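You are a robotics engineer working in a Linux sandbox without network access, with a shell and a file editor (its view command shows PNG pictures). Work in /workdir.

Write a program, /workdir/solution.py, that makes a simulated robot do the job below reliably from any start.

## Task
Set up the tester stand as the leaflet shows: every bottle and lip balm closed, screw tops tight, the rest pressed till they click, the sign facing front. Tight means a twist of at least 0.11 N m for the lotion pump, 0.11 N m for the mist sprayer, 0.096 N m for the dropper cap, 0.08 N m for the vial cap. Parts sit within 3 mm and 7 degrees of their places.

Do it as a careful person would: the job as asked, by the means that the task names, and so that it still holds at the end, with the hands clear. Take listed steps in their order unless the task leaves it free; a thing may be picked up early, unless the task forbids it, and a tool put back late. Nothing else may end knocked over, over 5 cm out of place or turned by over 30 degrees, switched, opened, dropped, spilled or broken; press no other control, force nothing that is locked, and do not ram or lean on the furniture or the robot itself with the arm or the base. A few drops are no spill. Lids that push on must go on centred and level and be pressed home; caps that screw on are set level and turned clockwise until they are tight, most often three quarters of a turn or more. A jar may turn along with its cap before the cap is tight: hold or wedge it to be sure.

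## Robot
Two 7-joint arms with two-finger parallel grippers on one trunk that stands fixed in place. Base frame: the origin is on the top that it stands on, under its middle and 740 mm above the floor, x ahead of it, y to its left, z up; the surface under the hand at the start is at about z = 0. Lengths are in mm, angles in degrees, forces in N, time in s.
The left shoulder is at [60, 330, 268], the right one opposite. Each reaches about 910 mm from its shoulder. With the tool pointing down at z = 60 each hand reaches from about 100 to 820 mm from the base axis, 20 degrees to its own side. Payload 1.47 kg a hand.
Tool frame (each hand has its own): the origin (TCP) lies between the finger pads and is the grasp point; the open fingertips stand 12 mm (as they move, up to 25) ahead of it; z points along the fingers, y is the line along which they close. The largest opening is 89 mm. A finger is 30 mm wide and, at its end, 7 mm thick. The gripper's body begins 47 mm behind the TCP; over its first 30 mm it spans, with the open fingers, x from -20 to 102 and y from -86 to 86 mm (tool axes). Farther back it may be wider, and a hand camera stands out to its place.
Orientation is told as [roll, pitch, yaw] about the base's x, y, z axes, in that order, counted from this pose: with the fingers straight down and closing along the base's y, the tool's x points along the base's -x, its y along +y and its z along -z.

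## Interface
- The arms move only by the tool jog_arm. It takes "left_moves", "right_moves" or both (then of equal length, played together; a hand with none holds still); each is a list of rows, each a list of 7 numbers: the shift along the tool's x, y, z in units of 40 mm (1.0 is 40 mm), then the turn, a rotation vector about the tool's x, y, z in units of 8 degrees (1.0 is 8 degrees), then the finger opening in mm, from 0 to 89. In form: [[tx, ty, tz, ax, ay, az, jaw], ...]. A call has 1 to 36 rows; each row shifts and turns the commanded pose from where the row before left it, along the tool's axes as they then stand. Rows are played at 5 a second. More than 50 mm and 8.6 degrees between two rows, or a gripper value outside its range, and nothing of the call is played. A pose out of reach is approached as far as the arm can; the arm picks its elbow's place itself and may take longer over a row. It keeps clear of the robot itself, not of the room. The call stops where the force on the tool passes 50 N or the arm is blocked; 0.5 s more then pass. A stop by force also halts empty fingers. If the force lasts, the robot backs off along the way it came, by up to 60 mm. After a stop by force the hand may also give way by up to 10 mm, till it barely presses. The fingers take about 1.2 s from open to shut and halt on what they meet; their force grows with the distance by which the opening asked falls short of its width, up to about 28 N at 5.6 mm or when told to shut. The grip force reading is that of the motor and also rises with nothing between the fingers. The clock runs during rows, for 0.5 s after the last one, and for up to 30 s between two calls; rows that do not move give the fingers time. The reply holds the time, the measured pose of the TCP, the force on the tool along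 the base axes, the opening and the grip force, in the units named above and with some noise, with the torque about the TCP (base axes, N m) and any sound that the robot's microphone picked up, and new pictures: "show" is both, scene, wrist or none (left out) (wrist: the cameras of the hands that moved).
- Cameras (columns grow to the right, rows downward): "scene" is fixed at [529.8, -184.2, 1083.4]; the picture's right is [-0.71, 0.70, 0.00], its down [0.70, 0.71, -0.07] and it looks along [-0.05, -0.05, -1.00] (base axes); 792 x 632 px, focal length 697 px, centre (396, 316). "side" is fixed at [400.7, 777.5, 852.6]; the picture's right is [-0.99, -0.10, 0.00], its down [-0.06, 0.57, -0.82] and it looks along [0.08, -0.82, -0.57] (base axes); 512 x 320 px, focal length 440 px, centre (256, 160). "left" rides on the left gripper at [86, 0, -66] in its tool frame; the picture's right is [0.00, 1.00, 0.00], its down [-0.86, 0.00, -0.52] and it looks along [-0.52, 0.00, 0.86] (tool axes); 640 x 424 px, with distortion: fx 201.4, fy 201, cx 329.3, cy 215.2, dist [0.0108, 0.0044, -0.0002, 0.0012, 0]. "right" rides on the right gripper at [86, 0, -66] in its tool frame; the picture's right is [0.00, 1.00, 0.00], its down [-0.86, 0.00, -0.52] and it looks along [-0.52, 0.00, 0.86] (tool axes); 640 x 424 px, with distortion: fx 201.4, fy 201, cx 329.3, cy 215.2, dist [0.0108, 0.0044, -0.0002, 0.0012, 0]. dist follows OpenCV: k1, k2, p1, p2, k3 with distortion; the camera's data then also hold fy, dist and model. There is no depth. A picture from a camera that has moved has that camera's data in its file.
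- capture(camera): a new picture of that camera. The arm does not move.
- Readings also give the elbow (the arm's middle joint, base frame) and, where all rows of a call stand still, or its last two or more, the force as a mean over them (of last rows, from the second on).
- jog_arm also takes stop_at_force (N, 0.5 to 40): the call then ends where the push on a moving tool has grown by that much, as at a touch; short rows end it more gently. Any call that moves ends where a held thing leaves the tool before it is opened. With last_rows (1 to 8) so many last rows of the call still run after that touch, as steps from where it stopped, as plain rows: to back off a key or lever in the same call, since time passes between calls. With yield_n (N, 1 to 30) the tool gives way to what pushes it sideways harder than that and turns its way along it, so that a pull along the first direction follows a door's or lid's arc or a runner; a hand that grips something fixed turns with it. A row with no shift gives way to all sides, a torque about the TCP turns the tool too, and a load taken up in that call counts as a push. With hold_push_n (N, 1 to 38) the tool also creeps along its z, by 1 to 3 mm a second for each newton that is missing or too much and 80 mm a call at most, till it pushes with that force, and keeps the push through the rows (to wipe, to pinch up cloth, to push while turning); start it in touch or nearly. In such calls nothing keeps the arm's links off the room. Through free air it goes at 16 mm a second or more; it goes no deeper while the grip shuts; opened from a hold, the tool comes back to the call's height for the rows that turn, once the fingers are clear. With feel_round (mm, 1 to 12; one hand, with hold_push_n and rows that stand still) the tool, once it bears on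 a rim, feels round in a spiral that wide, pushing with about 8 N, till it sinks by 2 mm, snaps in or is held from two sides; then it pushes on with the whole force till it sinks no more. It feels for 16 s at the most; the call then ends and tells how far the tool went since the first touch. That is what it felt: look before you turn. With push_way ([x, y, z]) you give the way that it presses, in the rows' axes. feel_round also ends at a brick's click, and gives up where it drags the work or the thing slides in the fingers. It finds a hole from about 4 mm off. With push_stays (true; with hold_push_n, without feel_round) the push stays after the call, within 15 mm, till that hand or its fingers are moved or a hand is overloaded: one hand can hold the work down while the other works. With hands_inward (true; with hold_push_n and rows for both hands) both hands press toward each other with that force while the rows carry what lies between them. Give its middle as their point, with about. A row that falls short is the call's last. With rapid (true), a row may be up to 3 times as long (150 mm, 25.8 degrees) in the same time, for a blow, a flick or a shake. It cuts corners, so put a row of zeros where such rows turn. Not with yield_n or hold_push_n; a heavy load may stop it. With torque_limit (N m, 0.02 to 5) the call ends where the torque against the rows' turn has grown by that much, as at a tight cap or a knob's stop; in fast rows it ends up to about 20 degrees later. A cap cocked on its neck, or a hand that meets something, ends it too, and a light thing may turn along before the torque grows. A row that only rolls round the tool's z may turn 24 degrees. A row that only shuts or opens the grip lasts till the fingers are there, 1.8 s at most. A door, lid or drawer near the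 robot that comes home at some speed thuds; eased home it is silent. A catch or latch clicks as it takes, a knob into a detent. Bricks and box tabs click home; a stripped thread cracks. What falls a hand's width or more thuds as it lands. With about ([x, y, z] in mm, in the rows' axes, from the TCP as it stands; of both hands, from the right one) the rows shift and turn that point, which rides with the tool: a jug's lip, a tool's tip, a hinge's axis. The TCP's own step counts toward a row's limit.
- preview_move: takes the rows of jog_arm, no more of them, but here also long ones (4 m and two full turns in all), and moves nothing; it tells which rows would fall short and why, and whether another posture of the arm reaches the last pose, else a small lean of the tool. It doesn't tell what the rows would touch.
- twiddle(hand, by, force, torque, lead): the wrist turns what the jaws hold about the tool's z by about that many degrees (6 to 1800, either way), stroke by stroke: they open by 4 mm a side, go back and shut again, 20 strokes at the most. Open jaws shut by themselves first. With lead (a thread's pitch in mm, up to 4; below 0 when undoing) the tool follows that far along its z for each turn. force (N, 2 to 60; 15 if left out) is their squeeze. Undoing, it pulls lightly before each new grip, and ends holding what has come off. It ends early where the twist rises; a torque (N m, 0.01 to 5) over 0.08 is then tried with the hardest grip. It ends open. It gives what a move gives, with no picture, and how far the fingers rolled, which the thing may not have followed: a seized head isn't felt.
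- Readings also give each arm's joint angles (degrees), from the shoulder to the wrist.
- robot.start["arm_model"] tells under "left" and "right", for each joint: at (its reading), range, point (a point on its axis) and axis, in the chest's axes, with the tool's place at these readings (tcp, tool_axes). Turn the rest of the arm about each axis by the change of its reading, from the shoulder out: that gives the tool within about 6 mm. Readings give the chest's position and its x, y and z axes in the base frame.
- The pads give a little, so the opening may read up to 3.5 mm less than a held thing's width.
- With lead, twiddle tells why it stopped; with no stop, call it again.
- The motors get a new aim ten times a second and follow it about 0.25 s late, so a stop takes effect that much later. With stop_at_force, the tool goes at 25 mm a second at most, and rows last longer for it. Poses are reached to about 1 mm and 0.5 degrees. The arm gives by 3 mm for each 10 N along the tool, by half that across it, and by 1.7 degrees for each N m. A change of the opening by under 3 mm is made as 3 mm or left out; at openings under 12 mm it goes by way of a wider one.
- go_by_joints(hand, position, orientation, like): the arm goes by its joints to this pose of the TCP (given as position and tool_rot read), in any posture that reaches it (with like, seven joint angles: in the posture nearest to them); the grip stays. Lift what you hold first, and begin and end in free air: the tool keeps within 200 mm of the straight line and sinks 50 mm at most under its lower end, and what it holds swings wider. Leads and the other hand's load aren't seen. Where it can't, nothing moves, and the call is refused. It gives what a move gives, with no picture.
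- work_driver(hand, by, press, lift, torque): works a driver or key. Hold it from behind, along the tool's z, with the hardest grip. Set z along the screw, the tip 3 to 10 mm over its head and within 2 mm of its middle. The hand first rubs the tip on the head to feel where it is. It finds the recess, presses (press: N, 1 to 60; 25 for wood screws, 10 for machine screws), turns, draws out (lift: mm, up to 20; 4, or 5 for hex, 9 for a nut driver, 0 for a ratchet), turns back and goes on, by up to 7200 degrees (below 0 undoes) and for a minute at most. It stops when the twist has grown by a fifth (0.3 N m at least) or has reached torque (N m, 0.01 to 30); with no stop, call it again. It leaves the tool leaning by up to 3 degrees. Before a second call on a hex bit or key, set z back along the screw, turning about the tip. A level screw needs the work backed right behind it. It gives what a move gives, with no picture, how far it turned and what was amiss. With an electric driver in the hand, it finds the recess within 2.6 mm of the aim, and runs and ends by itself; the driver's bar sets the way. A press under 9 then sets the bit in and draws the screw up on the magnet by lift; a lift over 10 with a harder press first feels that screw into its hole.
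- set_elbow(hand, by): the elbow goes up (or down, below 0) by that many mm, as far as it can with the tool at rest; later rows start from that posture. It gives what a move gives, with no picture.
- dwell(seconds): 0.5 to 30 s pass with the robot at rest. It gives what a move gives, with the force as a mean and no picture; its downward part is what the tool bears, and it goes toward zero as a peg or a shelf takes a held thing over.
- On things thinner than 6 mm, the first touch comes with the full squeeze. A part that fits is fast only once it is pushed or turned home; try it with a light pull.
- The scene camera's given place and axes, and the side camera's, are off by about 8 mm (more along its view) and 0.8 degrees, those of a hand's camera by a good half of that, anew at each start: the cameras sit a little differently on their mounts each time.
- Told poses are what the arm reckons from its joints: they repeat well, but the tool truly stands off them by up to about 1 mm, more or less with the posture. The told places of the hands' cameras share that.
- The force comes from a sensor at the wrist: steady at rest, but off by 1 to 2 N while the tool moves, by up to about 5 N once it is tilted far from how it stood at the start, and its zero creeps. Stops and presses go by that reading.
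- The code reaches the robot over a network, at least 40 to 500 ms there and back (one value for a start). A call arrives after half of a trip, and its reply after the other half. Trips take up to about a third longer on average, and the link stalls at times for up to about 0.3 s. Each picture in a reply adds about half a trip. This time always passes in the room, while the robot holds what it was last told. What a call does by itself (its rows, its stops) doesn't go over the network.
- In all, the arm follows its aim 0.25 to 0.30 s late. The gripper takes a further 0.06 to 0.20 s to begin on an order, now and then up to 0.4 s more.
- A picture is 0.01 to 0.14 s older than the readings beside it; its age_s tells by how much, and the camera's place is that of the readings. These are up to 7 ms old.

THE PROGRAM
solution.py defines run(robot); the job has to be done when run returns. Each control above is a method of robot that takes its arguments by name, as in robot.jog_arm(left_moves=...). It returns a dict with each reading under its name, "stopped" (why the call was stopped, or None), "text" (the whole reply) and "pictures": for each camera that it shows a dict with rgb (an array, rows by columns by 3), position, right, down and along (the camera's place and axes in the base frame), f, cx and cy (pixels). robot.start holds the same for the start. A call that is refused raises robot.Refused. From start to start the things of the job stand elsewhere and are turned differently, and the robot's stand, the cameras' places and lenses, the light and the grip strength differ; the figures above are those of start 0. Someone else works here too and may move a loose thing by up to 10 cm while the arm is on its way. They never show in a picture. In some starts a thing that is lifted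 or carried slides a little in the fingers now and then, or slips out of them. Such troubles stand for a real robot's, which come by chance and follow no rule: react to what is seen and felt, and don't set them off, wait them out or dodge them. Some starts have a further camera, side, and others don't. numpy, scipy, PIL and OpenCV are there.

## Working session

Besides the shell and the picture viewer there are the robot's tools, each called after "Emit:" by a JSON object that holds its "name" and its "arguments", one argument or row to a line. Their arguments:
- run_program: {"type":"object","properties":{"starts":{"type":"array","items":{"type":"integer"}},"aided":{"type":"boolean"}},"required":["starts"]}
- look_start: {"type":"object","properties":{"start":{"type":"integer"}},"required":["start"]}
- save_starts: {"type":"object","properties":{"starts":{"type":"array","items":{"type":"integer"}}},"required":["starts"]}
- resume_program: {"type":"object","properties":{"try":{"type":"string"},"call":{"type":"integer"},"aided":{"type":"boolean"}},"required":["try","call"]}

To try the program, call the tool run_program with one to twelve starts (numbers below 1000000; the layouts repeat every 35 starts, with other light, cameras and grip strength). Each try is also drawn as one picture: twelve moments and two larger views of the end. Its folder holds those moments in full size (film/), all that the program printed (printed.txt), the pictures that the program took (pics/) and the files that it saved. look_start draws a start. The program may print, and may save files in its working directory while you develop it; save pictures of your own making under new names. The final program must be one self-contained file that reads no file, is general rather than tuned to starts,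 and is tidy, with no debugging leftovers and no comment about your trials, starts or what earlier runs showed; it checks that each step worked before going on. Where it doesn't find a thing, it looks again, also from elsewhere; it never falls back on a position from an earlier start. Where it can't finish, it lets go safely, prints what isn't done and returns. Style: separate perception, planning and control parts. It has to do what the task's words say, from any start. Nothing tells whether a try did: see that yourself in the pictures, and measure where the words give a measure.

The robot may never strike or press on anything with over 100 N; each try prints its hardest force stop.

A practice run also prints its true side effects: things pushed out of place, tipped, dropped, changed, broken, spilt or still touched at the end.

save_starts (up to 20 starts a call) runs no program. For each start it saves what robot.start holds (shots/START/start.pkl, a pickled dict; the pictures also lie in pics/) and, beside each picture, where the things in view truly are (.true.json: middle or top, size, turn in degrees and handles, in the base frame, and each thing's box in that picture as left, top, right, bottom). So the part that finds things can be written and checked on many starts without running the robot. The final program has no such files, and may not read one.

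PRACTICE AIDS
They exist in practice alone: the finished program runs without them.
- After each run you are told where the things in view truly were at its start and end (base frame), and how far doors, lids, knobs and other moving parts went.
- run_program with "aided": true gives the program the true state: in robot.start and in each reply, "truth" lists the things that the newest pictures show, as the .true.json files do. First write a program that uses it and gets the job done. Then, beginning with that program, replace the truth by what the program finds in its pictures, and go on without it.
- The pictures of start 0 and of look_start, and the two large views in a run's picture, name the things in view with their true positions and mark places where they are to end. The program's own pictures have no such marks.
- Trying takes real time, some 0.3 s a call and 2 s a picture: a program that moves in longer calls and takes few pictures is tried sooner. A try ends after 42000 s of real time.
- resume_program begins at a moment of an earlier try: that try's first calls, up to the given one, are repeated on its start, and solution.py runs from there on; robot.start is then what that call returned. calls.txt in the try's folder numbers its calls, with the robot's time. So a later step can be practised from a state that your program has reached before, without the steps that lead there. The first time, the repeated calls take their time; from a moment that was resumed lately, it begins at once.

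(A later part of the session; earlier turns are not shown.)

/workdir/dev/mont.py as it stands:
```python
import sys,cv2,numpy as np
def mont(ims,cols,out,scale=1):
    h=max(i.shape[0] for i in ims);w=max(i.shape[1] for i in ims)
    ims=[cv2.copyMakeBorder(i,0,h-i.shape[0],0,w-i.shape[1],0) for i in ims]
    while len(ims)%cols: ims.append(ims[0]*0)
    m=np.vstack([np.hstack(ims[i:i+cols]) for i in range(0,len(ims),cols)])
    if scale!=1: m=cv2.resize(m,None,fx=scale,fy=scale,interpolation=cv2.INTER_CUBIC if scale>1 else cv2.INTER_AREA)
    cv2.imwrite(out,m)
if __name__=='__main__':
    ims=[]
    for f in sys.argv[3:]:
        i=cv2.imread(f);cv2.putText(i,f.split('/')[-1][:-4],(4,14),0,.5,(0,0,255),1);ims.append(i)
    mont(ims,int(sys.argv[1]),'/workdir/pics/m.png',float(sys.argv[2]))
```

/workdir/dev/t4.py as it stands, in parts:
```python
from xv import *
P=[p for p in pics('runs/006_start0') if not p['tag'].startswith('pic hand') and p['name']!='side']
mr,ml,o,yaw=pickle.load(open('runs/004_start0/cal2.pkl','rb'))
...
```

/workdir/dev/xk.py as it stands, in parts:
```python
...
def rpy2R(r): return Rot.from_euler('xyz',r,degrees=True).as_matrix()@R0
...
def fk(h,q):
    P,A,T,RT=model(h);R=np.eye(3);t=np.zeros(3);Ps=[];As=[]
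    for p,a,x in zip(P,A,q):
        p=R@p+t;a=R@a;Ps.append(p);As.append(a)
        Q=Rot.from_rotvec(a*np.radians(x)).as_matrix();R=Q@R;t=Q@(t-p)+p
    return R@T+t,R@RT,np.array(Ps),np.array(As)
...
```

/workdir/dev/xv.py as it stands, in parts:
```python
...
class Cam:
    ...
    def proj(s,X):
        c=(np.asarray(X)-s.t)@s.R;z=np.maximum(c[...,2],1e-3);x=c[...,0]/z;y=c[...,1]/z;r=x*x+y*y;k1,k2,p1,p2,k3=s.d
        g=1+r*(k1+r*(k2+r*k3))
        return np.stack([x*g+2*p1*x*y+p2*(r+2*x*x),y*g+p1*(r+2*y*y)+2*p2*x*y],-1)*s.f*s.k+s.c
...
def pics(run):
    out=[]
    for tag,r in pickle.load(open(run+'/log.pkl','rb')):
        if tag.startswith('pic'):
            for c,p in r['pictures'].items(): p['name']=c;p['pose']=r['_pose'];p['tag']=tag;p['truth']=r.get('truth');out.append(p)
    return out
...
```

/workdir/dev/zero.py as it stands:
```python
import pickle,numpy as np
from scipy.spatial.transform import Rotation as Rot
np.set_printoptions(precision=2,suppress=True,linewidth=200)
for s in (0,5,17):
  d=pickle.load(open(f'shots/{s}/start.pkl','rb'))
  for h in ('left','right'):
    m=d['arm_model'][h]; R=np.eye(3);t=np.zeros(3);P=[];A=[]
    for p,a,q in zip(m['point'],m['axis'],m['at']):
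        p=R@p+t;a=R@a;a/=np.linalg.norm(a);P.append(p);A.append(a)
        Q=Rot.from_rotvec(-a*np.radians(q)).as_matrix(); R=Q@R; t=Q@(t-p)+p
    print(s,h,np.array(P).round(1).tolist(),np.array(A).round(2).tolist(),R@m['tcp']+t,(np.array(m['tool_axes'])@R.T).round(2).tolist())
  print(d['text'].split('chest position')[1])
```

View /workdir/pics/m1.png

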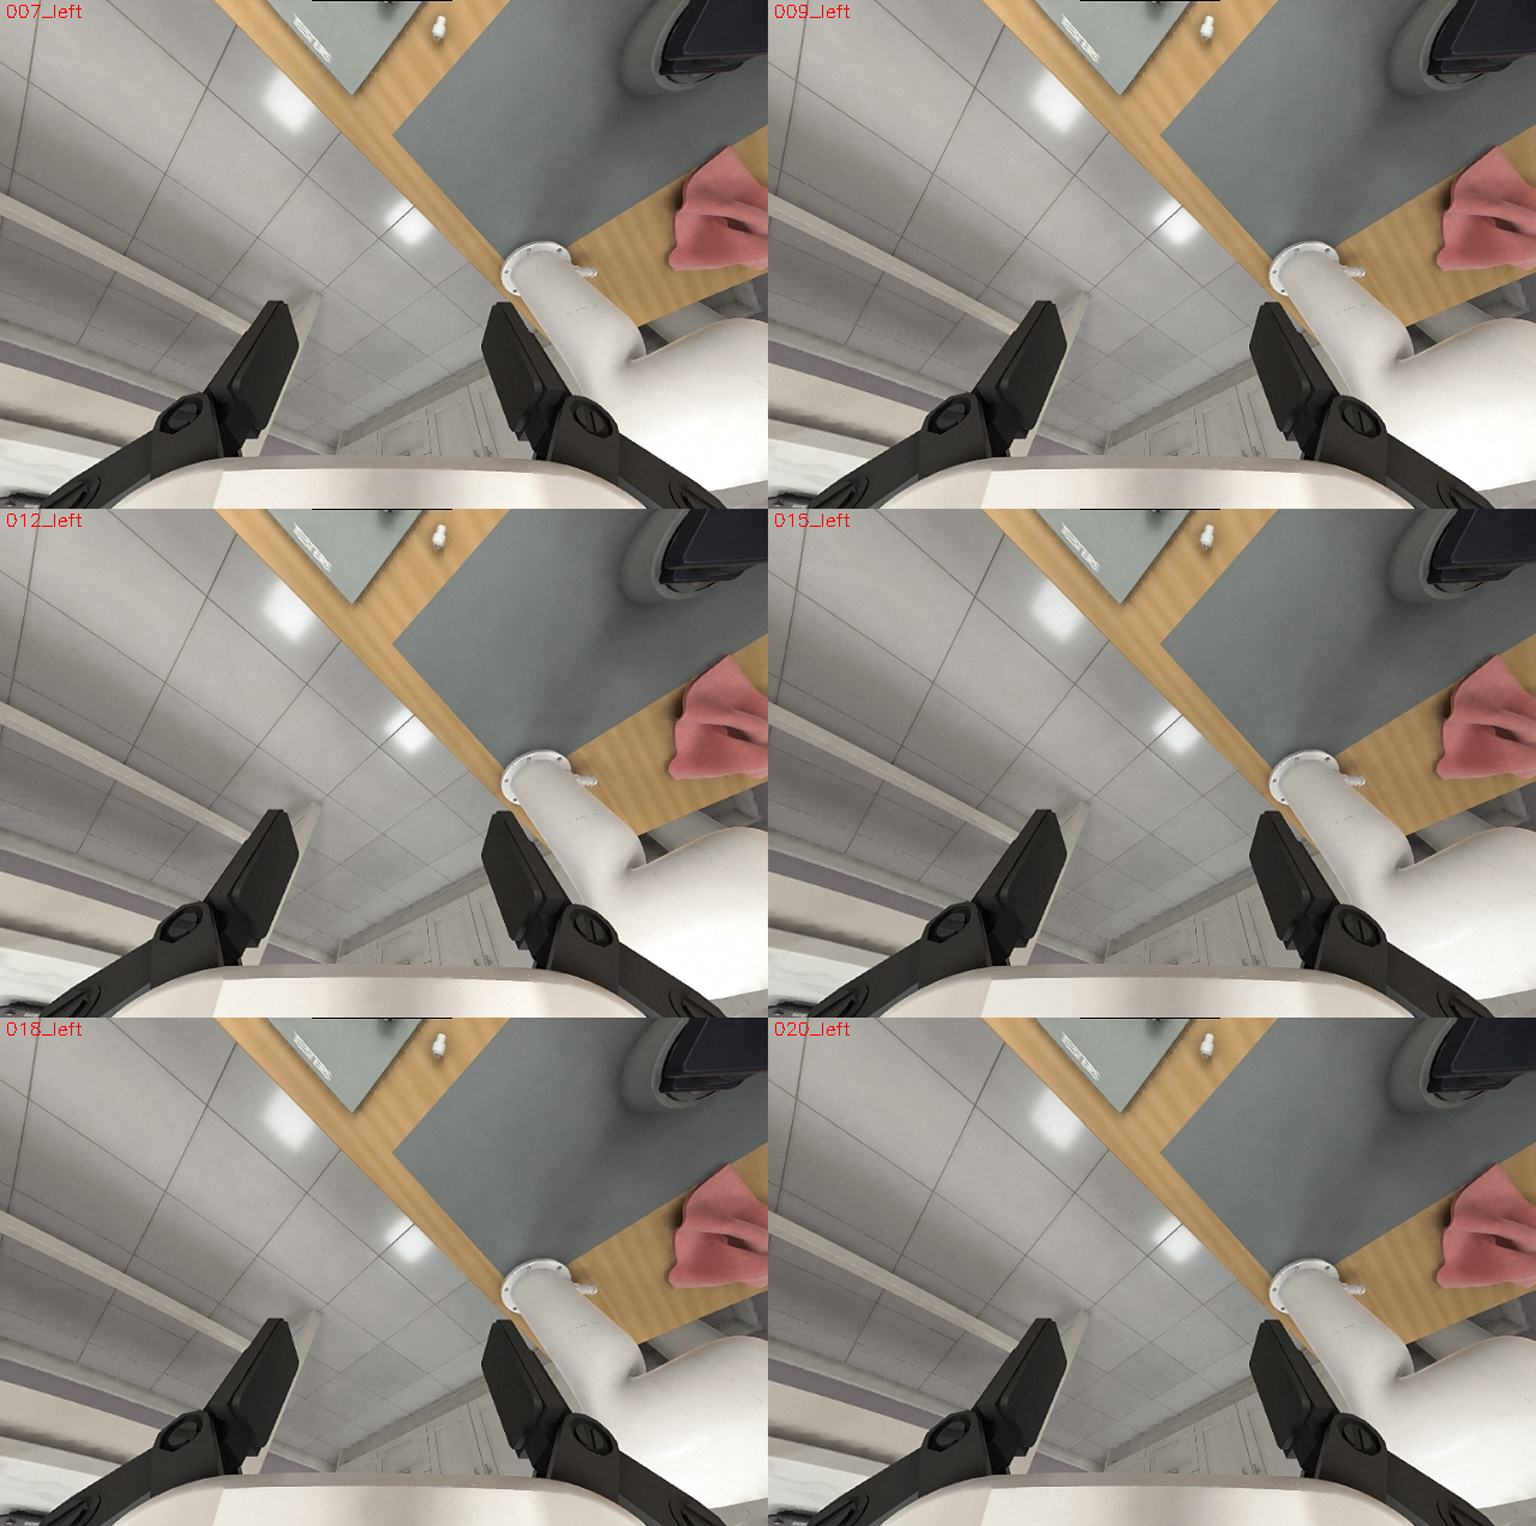

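View /workdir/pics/m2.png

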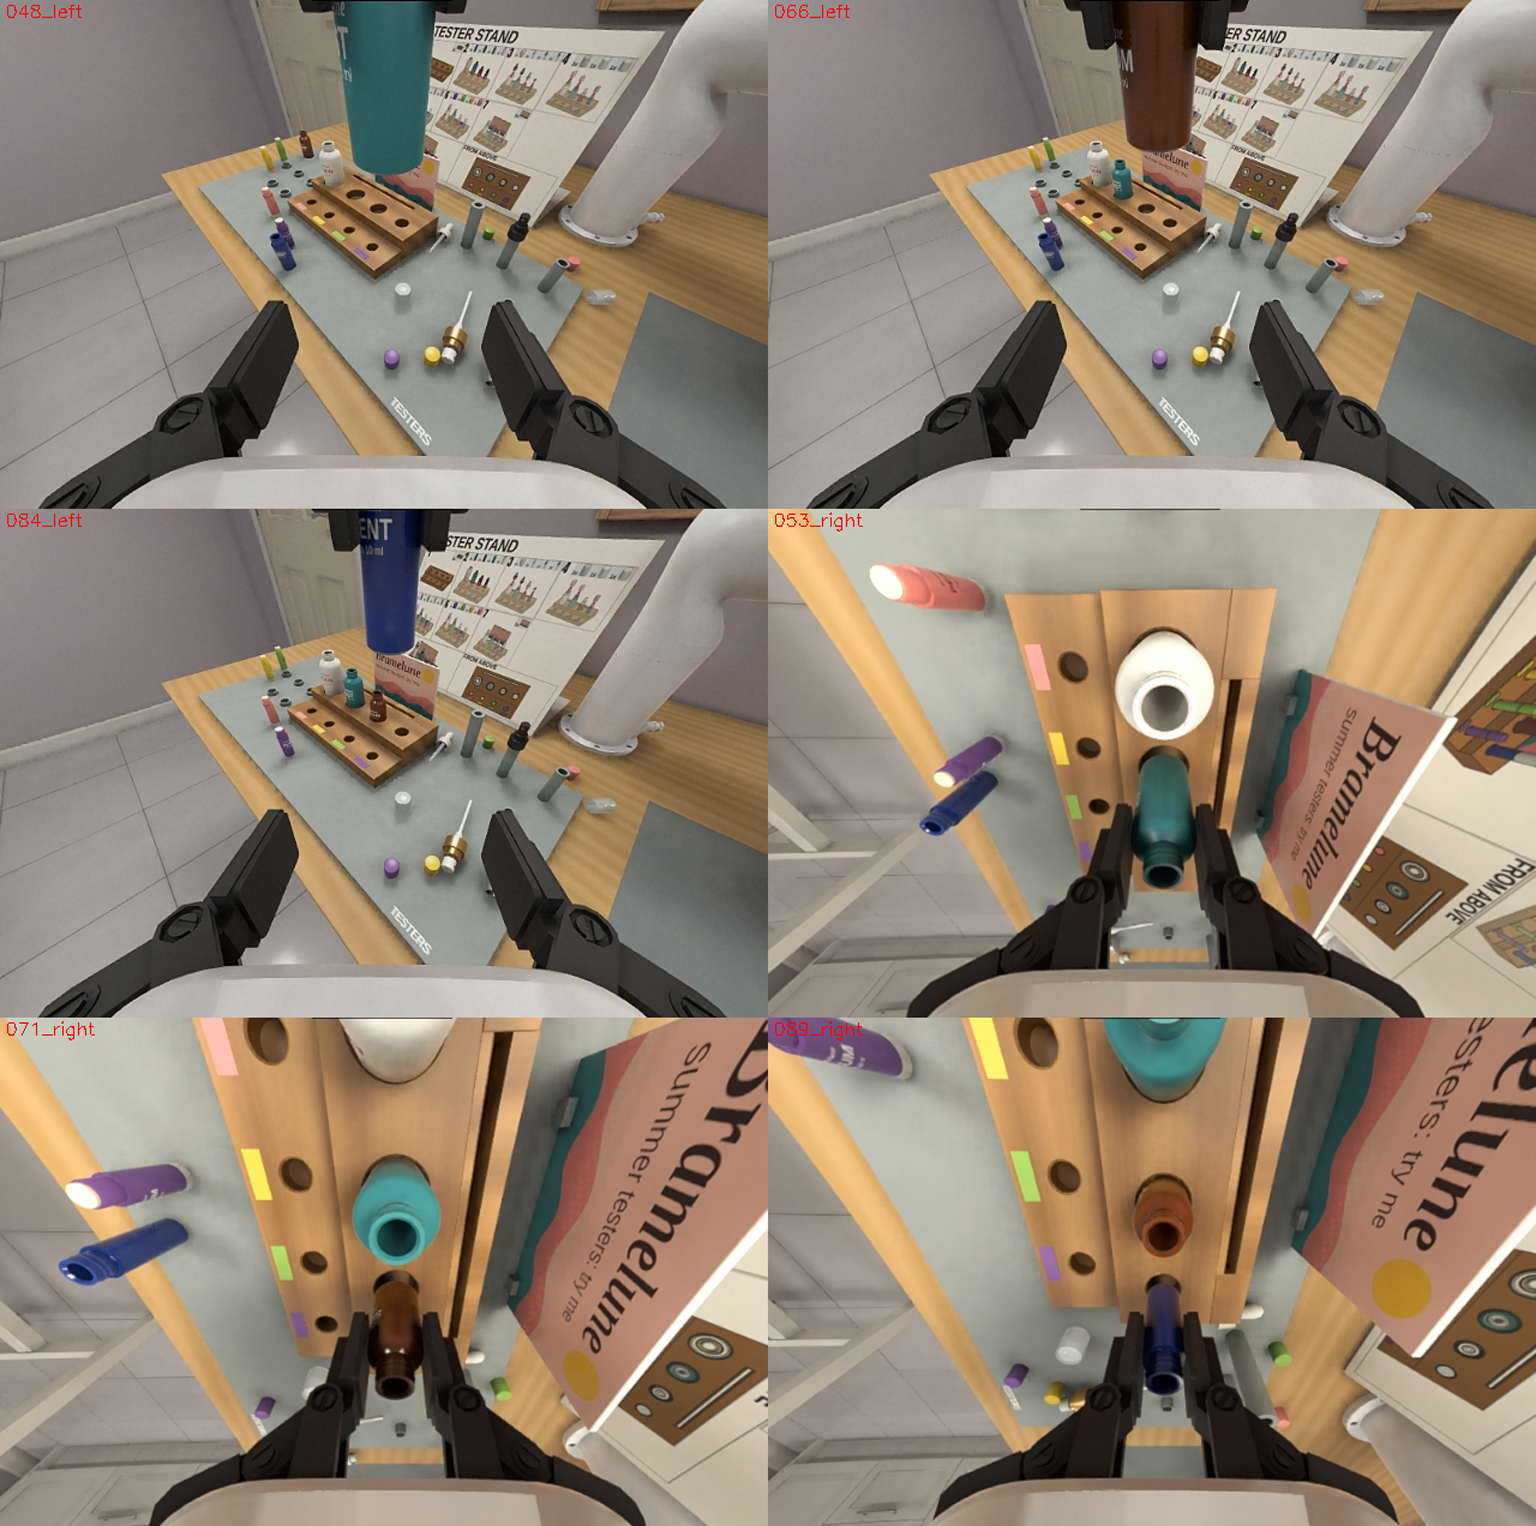

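```bash
cd /workdir; for d in runs/005_start1 runs/005_start6; do stat -c '%w %y %n' $d/out.txt $d/log.pkl; tail -2 $d/calls.txt; tail -1 $d/out.txt | cut -c1-100; done; cat runs/007_start0/calls.txt | head -40 | tr '\n' ';'; cd dev; cat > /tmp/a.py <<'E'
import sys; sys.path.insert(0,'/workdir/dev')
from xk import *
for s in range(0,35,3):
    d=pickle.load(open(f'/workdir/shots/{s}/start.pkl','rb'))
    o=[]
    for h in ('right','left'):
        t,R,Ps,As=fk(h,d[h+'_joint angles'])
        o+=[(t-d[h+'_position']).round(1), np.round(d[h+'_position']), np.round(d[h+'_tool_rot'])]
    print(s,*o,list(d['pictures']))
print({k:v for k,v in d.items() if k not in('pictures','arm_model','text')})
print({k:v for k,v in d['pictures']['right'].items() if k!='rgb'})
E
python /tmp/a.py
```

```text
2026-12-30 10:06:16.788816157 +0000 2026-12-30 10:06:16.812816158 +0000 runs/005_start1/log.pkl
48 63.5 s capture
49 63.7 s capture
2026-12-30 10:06:19.536816273 +0000 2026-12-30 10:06:19.548816274 +0000 runs/005_start6/log.pkl
46 68.8 s capture
47 69.2 s capture
1 2.2 s go_by_joints;2 4.6 s go_by_joints;3 7.3 s go_by_joints;4 9.9 s go_by_joints;5 11.9 s jog_arm;6 12.1 s capture;7 13.9 s jog_arm;8 14.0 s capture;9 15.7 s jog_arm;10 15.8 s capture;11 18.4 s go_by_joints;12 19.6 s jog_arm;13 19.7 s capture;14 21.6 s jog_arm;15 21.7 s capture;16 23.8 s jog_arm;17 23.9 s capture;18 27.4 s jog_arm;19 32.7 s jog_arm;20 34.5 s jog_arm;21 35.8 s jog_arm;22 38.4 s jog_arm;23 39.8 s jog_arm;24 39.8 s capture;25 41.1 s jog_arm;26 43.9 s jog_arm;27 45.7 s jog_arm;28 45.8 s capture;29 48.4 s jog_arm;30 50.0 s jog_arm;31 51.2 s jog_arm;32 53.0 s jog_arm;33 58.1 s jog_arm;34 60.9 s jog_arm;35 62.3 s jog_arm;36 65.3 s jog_arm;37 66.5 s jog_arm;38 66.6 s capture;39 67.8 s jog_arm;40 69.7 s jog_arm;0 [-0.2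 -0.5  0.2] [ 435. -470.  294.] [0. 0. 0.] [-0.1 -0.4  0.1] [317. -43. 366.] [0. 0. 0.] ['scene', 'right', 'left', 'side']
3 [ 0.1 -0.1  0.6] [ 391. -484.  314.] [0. 0. 0.] [ 0.2 -0.1  0.4] [389. -48. 281.] [-0.  0. -0.] ['scene', 'right', 'left', 'side']
6 [-0.   0.1  0.2] [ 408. -493.  262.] [0. 0. 0.] [-0.5 -0.2  0.2] [390. -38. 310.] [0. 0. 0.] ['scene', 'right', 'left', 'side']
9 [0.2 0.1 0.5] [ 382. -515.  285.] [0. 0. 0.] [-0.1 -0.2 -0.6] [463. -11. 311.] [0. 0. 0.] ['scene', 'right', 'left', 'side']
12 [-0.2  0.1 -0.1] [ 338. -366.  342.] [ 0. -0.  0.] [ 0.  -0.1 -0.6] [463. -11. 272.] [0. 0. 0.] ['scene', 'right', 'left', 'side']
15 [ 0.1 -0.1 -0.2] [ 390. -493.  300.] [0. 0. 0.] [ 0.5  0.5 -0.7] [386. -69. 331.] [0. 0. 0.] ['scene', 'right', 'left', 'side']
18 [-0.6 -0.7 -0. ] [ 421. -483.  268.] [0. 0. 0.] [ 0.  -0.2  0. ] [389. -49. 330.] [0. 0. 0.] ['scene', 'right', 'left', 'side']
21 [ 0.2 -0.1 -0.5] [ 342. -410.  355.] [ 0.  0. -0.] [ 0.2  0.4 -0.7] [462. -11. 366.] [0. 0. 0.] ['scene', 'right', 'left', 'side']
24 [-0.4 -0.6 -0.1] [ 383. -513.  301.] [0. 0. 0.] [-0.   0.2 -0.7] [490. -12. 257.] [0. 0. 0.] ['scene', 'right', 'left', 'side']
27 [-0.1  0.3 -0.4] [ 428. -477.  287.] [0. 0. 0.] [-0.4 -0.1 -0.2] [456. -78. 282.] [0. 0. 0.] ['scene', 'right', 'left', 'side']
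30 [-0.3 -0.2 -0.1] [ 419. -485.  278.] [0. 0. 0.] [0.4 0.7 0.2] [462. -30. 342.] [0. 0. 0.] ['scene', 'right', 'left', 'side']
33 [-0.4 -0.6  0.6] [ 394. -505.  336.] [0. 0. 0.] [0.  0.  0.2] [509. -24. 289.] [0. 0. 0.] ['scene', 'right', 'left', 'side']
{'stopped': None, 't': 0.0, 'left_position': [509.3, -23.5, 289.3], 'left_tool_rot': [0.0, 0.0, 0.1], 'left_contact_force': [0.0, 0.0, 0.0], 'left_moment': [0.0, 0.0, 0.0], 'left_grip_width': 88.9, 'left_grip_force': 0.1, 'left_joint angles': [27.1, 19.4, 13.9, 82.4, -4.7, 78.8, -138.7], 'left_elbow': [184.1, 253.1, 527.2], 'right_position': [393.7, -505.0, 336.2], 'right_tool_rot': [0.0, 0.0, 0.0], 'right_contact_force': [0.0, 0.0, 0.0], 'right_moment': [0.0, 0.0, 0.0], 'right_grip_width': 88.9, 'right_grip_force': 0.0, 'right_joint angles': [-61.5, -22.8, 27.2, 118.7, 10.3, 81.9, 142.5], 'right_elbow': [48.1, -257.1, 556.1], 'chest position': [0.0, -0.1, 268.0], 'chest axes': [[1.0, 0.0004, 0.0], [-0.0004, 1.0, 0.0], [0.0, 0.0, 1.0]]}
{'position': array([ 307.2, -505.5,  402.5]), 'right': array([0., 1., 0.]), 'down': array([ 0.86, -0.  ,  0.52]), 'along': array([ 0.52, -0.  , -0.86]), 'f': 201.4, 'cx': 329.3, 'cy': 215.2, 'fy': 201.0, 'dist': array([ 0.01,  0.  , -0.  ,  0.  ,  0.  ]), 'model': 'radial', 'age_s': 0.028}stat: cannot statx 'runs/005_start1/out.txt': No such file or directory
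tail: cannot open 'runs/005_start1/out.txt' for reading: No such file or directory
stat: cannot statx 'runs/005_start6/out.txt': No such file or directory
tail: cannot open 'runs/005_start6/out.txt' for reading: No such file or directory
```

```bash
cd /workdir; cat > dev/t9.py <<'E'
from xv import *
cal=pickle.load(open('../runs/004_start0/cal2.pkl','rb'))
P=[p for p in pics('../runs/007_start0') if p['tag'].startswith('pic hand')]
out=[]
for p in P:
    c=Cam(p,cal[1]);R=rpy2R(p['pose']['right_tool_rot']);t=np.array(p['pose']['right_position'])
    d=R.T@(c.t-t); ax=1 if abs(d[0])>abs(d[1]) else 0
    s=2.;a,z=np.meshgrid(np.arange(-110,130,1/s),np.arange(-170,40,1/s))
    L=np.zeros(a.shape+(3,));L[...,ax]=a;L[...,2]=z
    uv=c.proj(L@R.T+t).astype(np.float32)
    im=cv2.remap(c.rgb[:,:,::-1],uv[...,0],uv[...,1],cv2.INTER_CUBIC)
    im=(255*(im/255.)**.6).astype(np.uint8)
    for g in range(-100,130,20): cv2.line(im,(int((g+110)*s),0),(int((g+110)*s),8 if g else 500),(0,0,255));cv2.putText(im,str(g),(int((g+110)*s)-10,20),0,.3,(0,0,255))
    for g in range(-160,40,20): cv2.line(im,(0,int((g+170)*s)),(8 if g else 500,int((g+170)*s)),(0,0,255));cv2.putText(im,str(g),(10,int((g+170)*s)+3),0,.3,(0,0,255))
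    print(p['tag'],d.round(),ax);out.append(im)
mont(out,3,'../pics/m.png')
E
cd dev; python t9.py
```

```text
pic hand89 [-213.    3.   31.] 1
pic hand40 [-213.    3.   31.] 1
pic hand20 [-213.    3.   31.] 1
pic hand20 [  -4. -214.   30.] 0
pic hand40 [  -4. -214.   30.] 0
pic hand89 [  -4. -214.   30.] 0
```

View /workdir/pics/m.png

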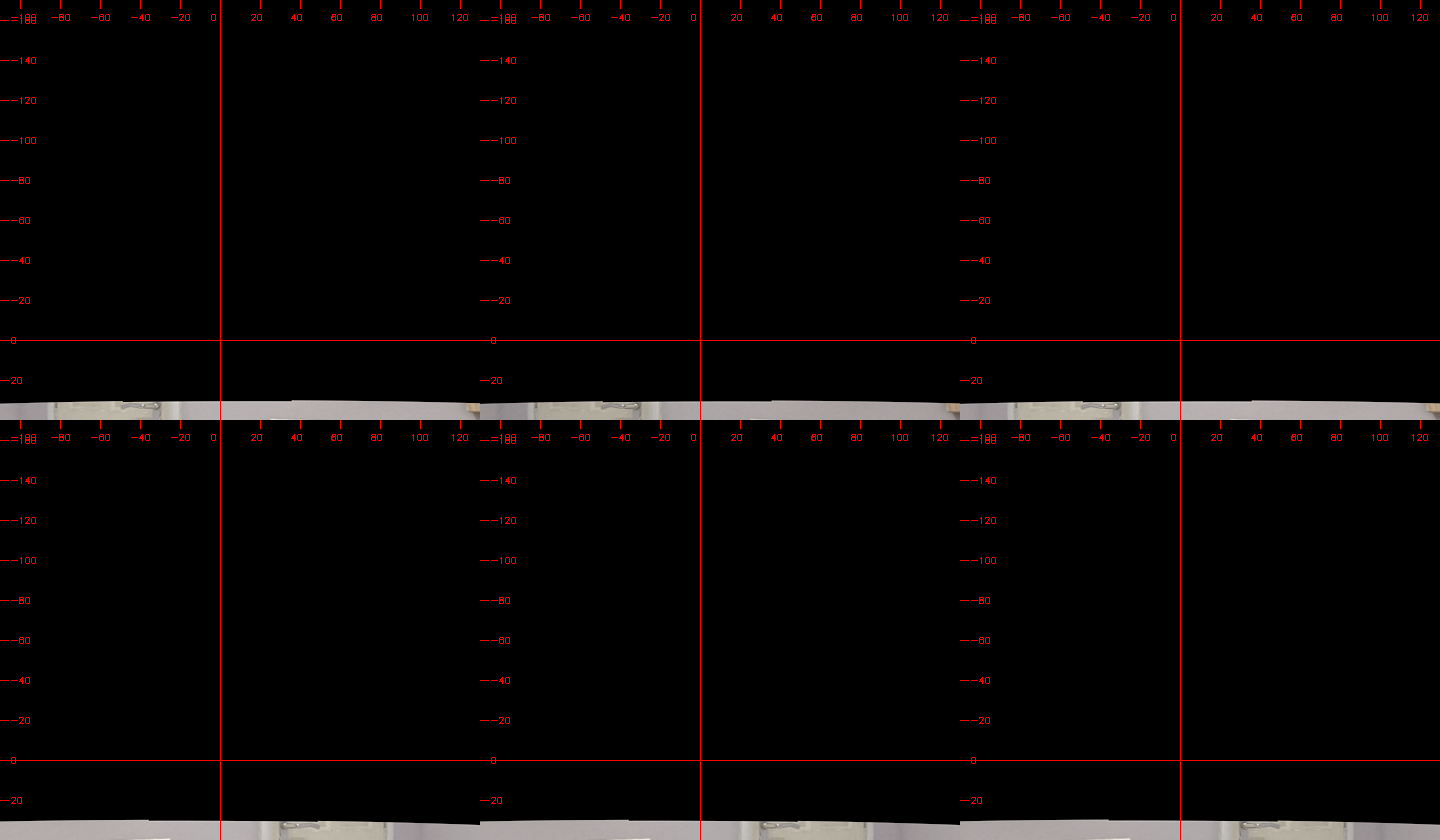

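```bash
cd /workdir/dev; sed -i 's/007_start0/008_start0/' t9.py; python t9.py
```

```text
pic hand89 [-288.    4.   36.] 1
pic hand40 [-288.    4.   36.] 1
pic hand20 [-288.    4.   36.] 1
pic hand20 [  -4. -288.   36.] 0
pic hand40 [  -4. -288.   37.] 0
pic hand89 [  -4. -288.   37.] 0
```

View /workdir/pics/m.png

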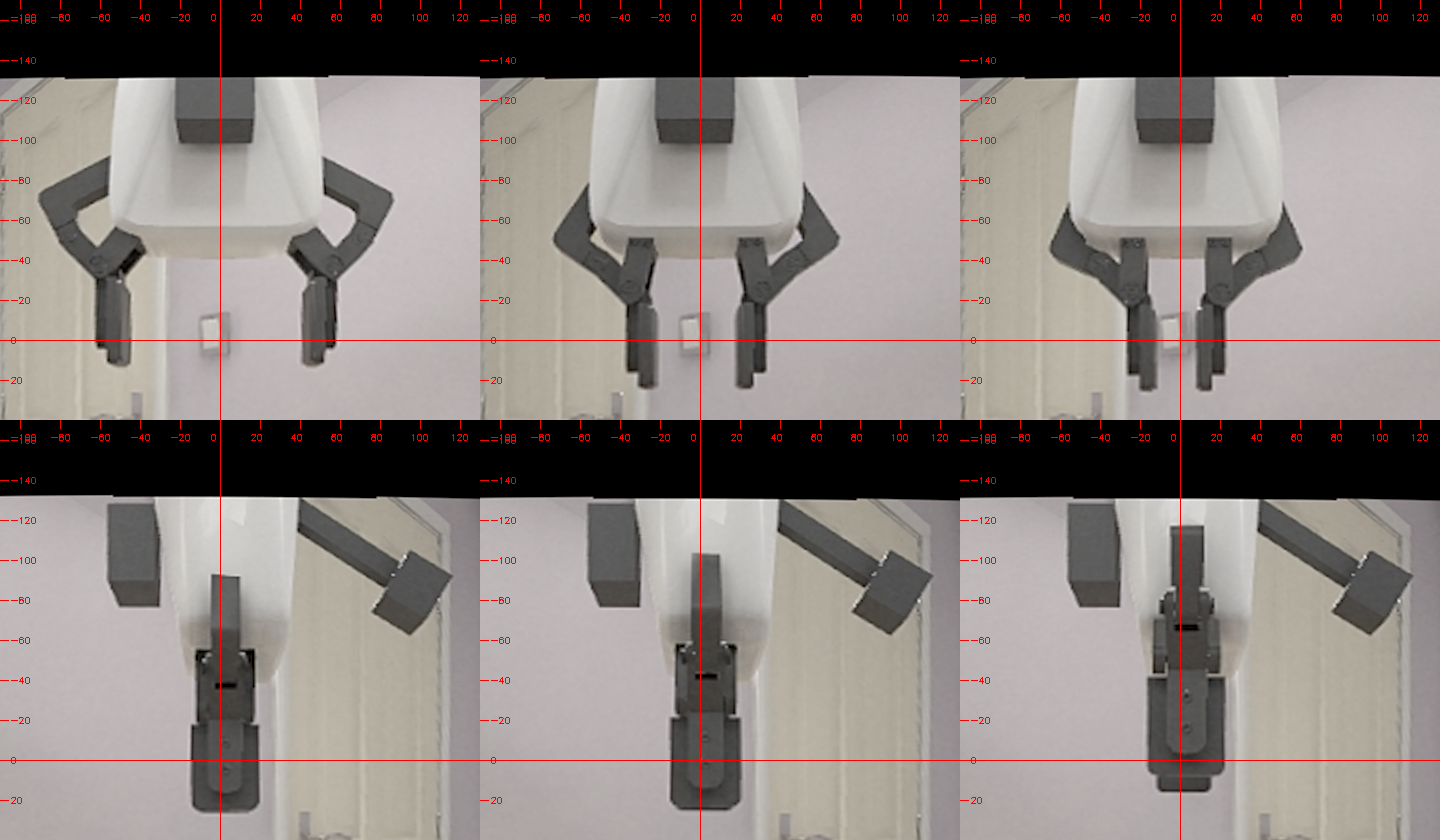

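```bash
mkdir -p /workdir/dev/src /workdir/dev/old; cd /workdir/dev; mv t[1-9].py zero.py old/; cat > src/a_geometry.py <<'E'
"""Sets up the tester stand with a two-armed robot.

The file has five parts: models (geometry, robot, things), perception, planning, control and the job itself.
Lengths are in mm, angles in degrees, poses are 4 x 4 matrices in the robot's base frame.
"""
from dataclasses import dataclass, field, replace
from functools import cached_property, lru_cache

import cv2
import numpy as np
from scipy.optimize import least_squares
from scipy.spatial.transform import Rotation

# ======================================================================================================================
# MODELS: geometry
# ======================================================================================================================

UP = np.array([0.0, 0.0, 1.0])


class Trouble(Exception):
    """A step did not work out; the message says what was found."""


def unit(v):
    v = np.asarray(v, float)
    return v / np.maximum(np.linalg.norm(v, axis=-1, keepdims=True), 1e-9)


def turn(axis, degrees):
    """Rotation matrices about the x (0), y (1) or z (2) axis."""
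    angle = np.radians(degrees)
    i, j = (axis + 1) % 3, (axis + 2) % 3
    m = np.zeros(np.shape(angle) + (3, 3))
    m[..., axis, axis] = 1
    m[..., i, i] = m[..., j, j] = np.cos(angle)
    m[..., j, i] = np.sin(angle)
    m[..., i, j] = -m[..., j, i]
    return m


def make_pose(axes, origin):
    axes, origin = np.asarray(axes, float), np.asarray(origin, float)
    pose = np.zeros(np.broadcast_shapes(axes.shape[:-2], origin.shape[:-1]) + (4, 4))
    pose[..., :3, :3], pose[..., :3, 3], pose[..., 3, 3] = axes, origin, 1
    return pose


def shifted(pose, shift):
    return make_pose(pose[..., :3, :3], pose[..., :3, 3] + shift)


def carry(pose, points):
    """Points given in a pose's own frame, in the frame that the pose is given in."""
    points = np.asarray(points, pose.dtype)
    if points.ndim == 1:
        return pose[..., :3, :3] @ points + pose[..., :3, 3]
    return points @ pose[..., :3, :3].swapaxes(-1, -2) + pose[..., None, :3, 3]


def azimuth(v):
    return np.degrees(np.arctan2(v[..., 1], v[..., 0]))


def angle_between(a, b):
    return np.degrees(np.arccos(np.clip(np.sum(unit(a) * unit(b), -1), -1, 1)))


def wrap(degrees):
    return (degrees + 180) % 360 - 180


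def direction(heading, elevation=0.0):
    h, e = np.radians(heading), np.radians(elevation)
    return np.stack(np.broadcast_arrays(np.cos(h) * np.cos(e), np.sin(h) * np.cos(e), np.sin(e)), -1)


def upright(origin, heading=0.0):
    return make_pose(turn(2, heading), origin)


def along(origin, axis):
    """The pose at origin whose z is the given axis and whose y is level."""
    return make_pose(turn(2, azimuth(axis)) @ turn(1, angle_between(axis, UP)), origin)


def tool_axes(heading, tilt):
    """Tool axes with level jaws: the camera's side faces heading and is raised by tilt from the pose straight down."""
    return turn(2, heading) @ np.diag([1.0, -1.0, -1.0]) @ turn(1, tilt)


def between(start, end, count):
    """Count evenly spaced poses on the straight way after start, the last one being end."""
    share = np.arange(1, count + 1)[:, None] / count
    swing = Rotation.from_matrix(start[:3, :3].T @ end[:3, :3]).as_rotvec()
    axes = start[:3, :3] @ Rotation.from_rotvec(share * swing).as_matrix()
    return make_pose(axes, start[:3, 3] + share * (end[:3, 3] - start[:3, 3]))


def apart(a, b):
    """Distance and angle between two poses."""
    swing = Rotation.from_matrix(a[:3, :3].T @ b[:3, :3]).magnitude()
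    return np.linalg.norm(a[:3, 3] - b[:3, 3]), np.degrees(swing)


def steps(low, high, spacing):
    return np.linspace(low, high, int(np.ceil(abs(high - low) / spacing)) + 1)


def block(near, far, spacing):
    """Points on the surface of a block between two level rectangles, each (x0, x1, y0, y1, z)."""
    near, far = np.array(near, float), np.array(far, float)
    size = [max(r[1] - r[0] for r in (near, far)), max(r[3] - r[2] for r in (near, far)), np.abs(far - near).max()]
    a, b, c = np.meshgrid(*[steps(0, 1, spacing / max(s, 1e-6)) for s in size], indexing="ij")
    skin = (a % 1 == 0) | (b % 1 == 0) | (c % 1 == 0)
    a, b, r = a[skin], b[skin], near + c[skin, None] * (far - near)
    return np.c_[r[:, 0] + a * (r[:, 1] - r[:, 0]), r[:, 2] + b * (r[:, 3] - r[:, 2]), r[:, 4]]


def box(x0, x1, y0, y1, z0, z1, spacing):
    return block((x0, x1, y0, y1, z0), (x0, x1, y0, y1, z1), spacing)


def sheet(x0, x1, y0, y1, z, spacing):
    x, y = np.meshgrid(steps(x0, x1, spacing), steps(y0, y1, spacing))
    return np.c_[x.ravel(), y.ravel(), np.full(x.size, z)]


def ring(radius, z, count):
    return direction(np.arange(count) * 360 / count) * radius + UP * z


def lathe(profile, spacing):
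    """Points on the closed surface that a profile of (z, radius) sweeps about z."""
    corners = np.array([(profile[0][0], 0), *profile, (profile[-1][0], 0)], float)
    rings = [ring(r, z, int(2 * np.pi * r / spacing) + 1)
             for a, b in zip(corners, corners[1:])
             for z, r in np.linspace(a, b, int(np.linalg.norm(b - a) / spacing) + 1, endpoint=False)]
    return np.vstack(rings)


def gap_to_segment(points, a, b):
    share = np.clip(np.sum((points - a) * (b - a), -1) / np.sum((b - a) ** 2, -1), 0, 1)
    return np.linalg.norm(points - a - share[..., None] * (b - a), axis=-1)
E
cat > src/b_robot.py <<'E'
from a_geometry import *
# ======================================================================================================================
# MODELS: the robot
# ======================================================================================================================

PAD_HALF_WIDTH, PAD_LENGTH, PAD_CORNER = 16.0, 42.0, 3.0
WIDEST = 89.0
CAMERA_PLACE = np.array([86.0, 0.0, -66.0])
CAMERA_TILT = 31.0                               # tool tilt at which the hand's camera looks straight down


def fingertip(opening):
    """How far the fingertips stand ahead of the TCP."""
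    return np.sqrt(55.0 ** 2 - (opening / 2 - 9) ** 2) - 30


@lru_cache(maxsize=None)
def hand_points(opening):
    """Points on the fingers, and on the rest of the hand, in the tool frame."""
    tip, inner = fingertip(opening), opening / 2
    root, knuckle_y, knuckle_z = tip - PAD_LENGTH, 53 + 0.42 * opening, tip - 68 - 0.15 * opening
    edge, flat = PAD_HALF_WIDTH, PAD_HALF_WIDTH - PAD_CORNER
    finger = np.vstack([box(-edge, edge, inner, inner + 7, root, tip - PAD_CORNER, 7),
                        sheet(-flat, flat, inner, inner + 7, tip, 4),
                        box(-8, 8, inner + 7, inner + 13, root, tip - 8, 7)])
    link = np.vstack([block((-14, 14, inner + 1, inner + 14, root), (-14, 14, 30, knuckle_y - 9, knuckle_z + 9), 10),
                      block((-8, 8, 45, knuckle_y, knuckle_z), (-8, 8, 45, 53, knuckle_z - 25), 10)])
    body = np.vstack([block((-21, 21, -50, 50, -47), (-38, 38, -53, 53, -135), 14),
                      box(-58, -30, -18, 18, -128, -79, 12),
                      block((93, 97, -21, 21, -61), (75, 117, -21, 21, -92), 10),
                      box(75, 80, -21, 21, -80, -72, 10),
                      block((80, 90, -10, 10, -90), (36, 46, -10, 10, -120), 14),
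                      lathe([(-200, 46), (-135, 46)], 20)])
    return np.vstack([finger, finger * [1, -1, 1]]), np.vstack([link, link * [1, -1, 1], body])


class Arm:
    """Kinematics of one arm. Joint angles may come in batches."""

    LOW = np.array([-175.0, -116, -175, -3, -175, -95, -175])
    HIGH = np.array([175.0, 118, 175, 181, 175, 178, 175])
    UPPER, FORE, HAND = np.array([[52.5, 0, 293], [-77.5, 0, 342.5], [-76, 0, 247]])
    FLIP = np.diag([-1.0, -1.0, 1.0])

    def __init__(self, side):
        self.side = side
        self.sign = 1 if side == "right" else -1
        self.shoulder = np.array([60.0, -330.0 * self.sign, 268.0])

    def chain(self, joints):
        """Axes of the seven links, then the places of elbow, wrist and TCP."""
        links = []
        for i in range(7):
            step = turn(1, joints[..., i]) if i % 2 else turn(2, self.sign * joints[..., i])
            links.append(links[-1] @ step if links else step)
        elbow = self.shoulder + links[2] @ self.UPPER
        wrist = elbow + links[3] @ self.FORE
        return links, elbow, wrist, wrist + links[5] @ self.HAND

    def tool(self, joints):
        links, _, _, tcp = self.chain(joints)
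        return make_pose(links[6] @ self.FLIP, tcp)

    def balls(self, joints):
        """Centres of balls along the arm: upper arm and elbow (0 to 1), forearm (2 to 6), wrist (7), hand (8 to 10)."""
        links, elbow, wrist, tcp = self.chain(joints)
        tool = make_pose(links[6] @ self.FLIP, tcp)
        fore = [wrist - links[3][..., 2] * back for back in (300, 225, 150, 75, 0)]
        hand = [carry(tool, p) for p in ((0, 0, -247), (0, 0, -120), (0, 0, -30), CAMERA_PLACE)]
        return np.stack([0.35 * self.shoulder + 0.65 * elbow, elbow, *fore, *hand], -2)

    def slack(self, joints):
        """Degrees left to the nearest joint limit."""
        return np.minimum(joints - self.LOW, self.HIGH - joints).min(-1)

    def postures(self, pose):
        """Joint angles that reach a pose, sampled over the arm's free motion."""
        last = np.repeat(np.arange(-172.0, 173.0, 4.0), 2)
        link6 = pose[:3, :3] @ self.FLIP @ turn(2, -self.sign * last)
        reach = pose[:3, 3] - link6 @ self.HAND - self.shoulder
        upper, fore = np.linalg.norm(self.UPPER), np.linalg.norm(self.FORE)
        with np.errstate(invalid="ignore"):
            bend = np.degrees(np.arccos((np.sum(reach ** 2, 1) - upper ** 2 - fore ** 2) / (2 * upper * fore)))
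            fourth = bend + angle_between(self.UPPER, self.FORE)
            in4 = turn(1, -fourth) @ self.UPPER + self.FORE
            in6 = np.einsum("nij,ni->nj", link6, reach)
            spread = np.degrees(np.arccos(in4[:, 2] / np.hypot(in6[:, 0], in6[:, 2])))
        sixth = np.degrees(np.arctan2(-in6[:, 0], in6[:, 2])) + spread * np.resize([1, -1], len(last))
        fifth = azimuth(in4) - azimuth(np.einsum("nij,nj->ni", turn(1, sixth), in6))
        link3 = link6 @ turn(1, -sixth) @ turn(2, -fifth) @ turn(1, -fourth)
        first, second = azimuth(link3[:, :, 2]), angle_between(link3[:, :, 2], UP)
        third = azimuth(link3[:, 2] * [-1, 1, 1])
        joints = np.vstack([np.c_[self.sign * (first + flip), second * side, self.sign * (third + flip), fourth,
                                  self.sign * fifth, sixth, last] for flip, side in ((0, 1), (180, -1))])
        joints = wrap(joints[np.isfinite(joints).all(1)])
        return joints[self.slack(joints) > 0]

    def follow(self, joints, poses):
        """Joint angles along a run of poses, moving the joints as little as possible, as jogging does.

        Returns them for a batch of starting postures (postures x poses x 7), and which of these kept to the way.
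        """
        track, kept = [], np.ones(len(joints), bool)
        for pose in poses:
            for _ in range(3):
                links, elbow, wrist, tcp = self.chain(joints)
                axes = np.stack([m[..., 1] if i % 2 else self.sign * m[..., 2] for i, m in enumerate(links)], 1)
                pivots = np.stack(np.broadcast_arrays(*[self.shoulder] * 3, elbow, wrist, wrist, tcp), 1)
                jacobian = np.concatenate([np.cross(axes, tcp[:, None] - pivots) / 300, axes], 2).swapaxes(1, 2)
                swing = np.cross(links[6] @ self.FLIP, pose[:3, :3], axis=-2).sum(-1) / 2
                error = np.c_[(pose[:3, 3] - tcp) / 300, swing]
                pull = np.linalg.solve(jacobian @ jacobian.swapaxes(1, 2) + 1e-5 * np.eye(6), error[..., None])
                step = np.degrees(jacobian.swapaxes(1, 2) @ pull)[..., 0]
                joints = joints + step
                kept &= np.abs(step).max(1) < 20
            kept &= np.linalg.norm(error, axis=1) < 0.003
            track.append(joints)
        return np.stack(track, 1), kept
E
cat > /tmp/a.py <<'E'
import sys,time; sys.path.insert(0,'/workdir/dev/src')
from b_robot import *
np.set_printoptions(precision=1,suppress=True,linewidth=200)
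for side,q in (('right',[-72.5,-22.3,44.2,121.2,15.8,75.7,145.5]),('left',[51.1,-4.4,4.1,99.1,0.4,85.3,-124.9])):
    a=Arm(side);q=np.array(q);T=a.tool(q);print(T)
    t=time.time();Q=a.postures(T);print(len(Q),time.time()-t,np.abs(a.tool(Q)-T).max(),Q[np.abs(Q-q).max(1).argmin()])
    t=time.time();tr,k=a.follow(Q[:20],between(T,shifted(T,[0,0,-150]),5));print(time.time()-t,k.sum(),np.abs(a.tool(tr[k,-1])-shifted(T,[0,0,-150])).max())
print([len(x) for x in hand_points(30)])
E
python /tmp/a.py
```

```text
[[  -1.     0.    -0.   435.2]
 [   0.     1.    -0.  -470.5]
 [   0.    -0.    -1.   294.2]
 [   0.     0.     0.     1. ]]
100 0.0006189346313476562 5.115907697472721e-13 [-76.  -23.7  46.8 121.1  17.5  76.2 144. ]
0.003150463104248047 20 4.87469378640526e-07
[[ -1.    0.   -0.  317.1]
 [  0.    1.   -0.  -43.7]
 [  0.   -0.   -1.  366.2]
 [  0.    0.    0.    1. ]]
70 0.00039696693420410156 5.684341886080801e-13 [  65.9   -4.5  -10.    99.1   -0.7   85.3 -124. ]
0.0029633045196533203 20 6.788985169237094e-05
[312, 866]
```

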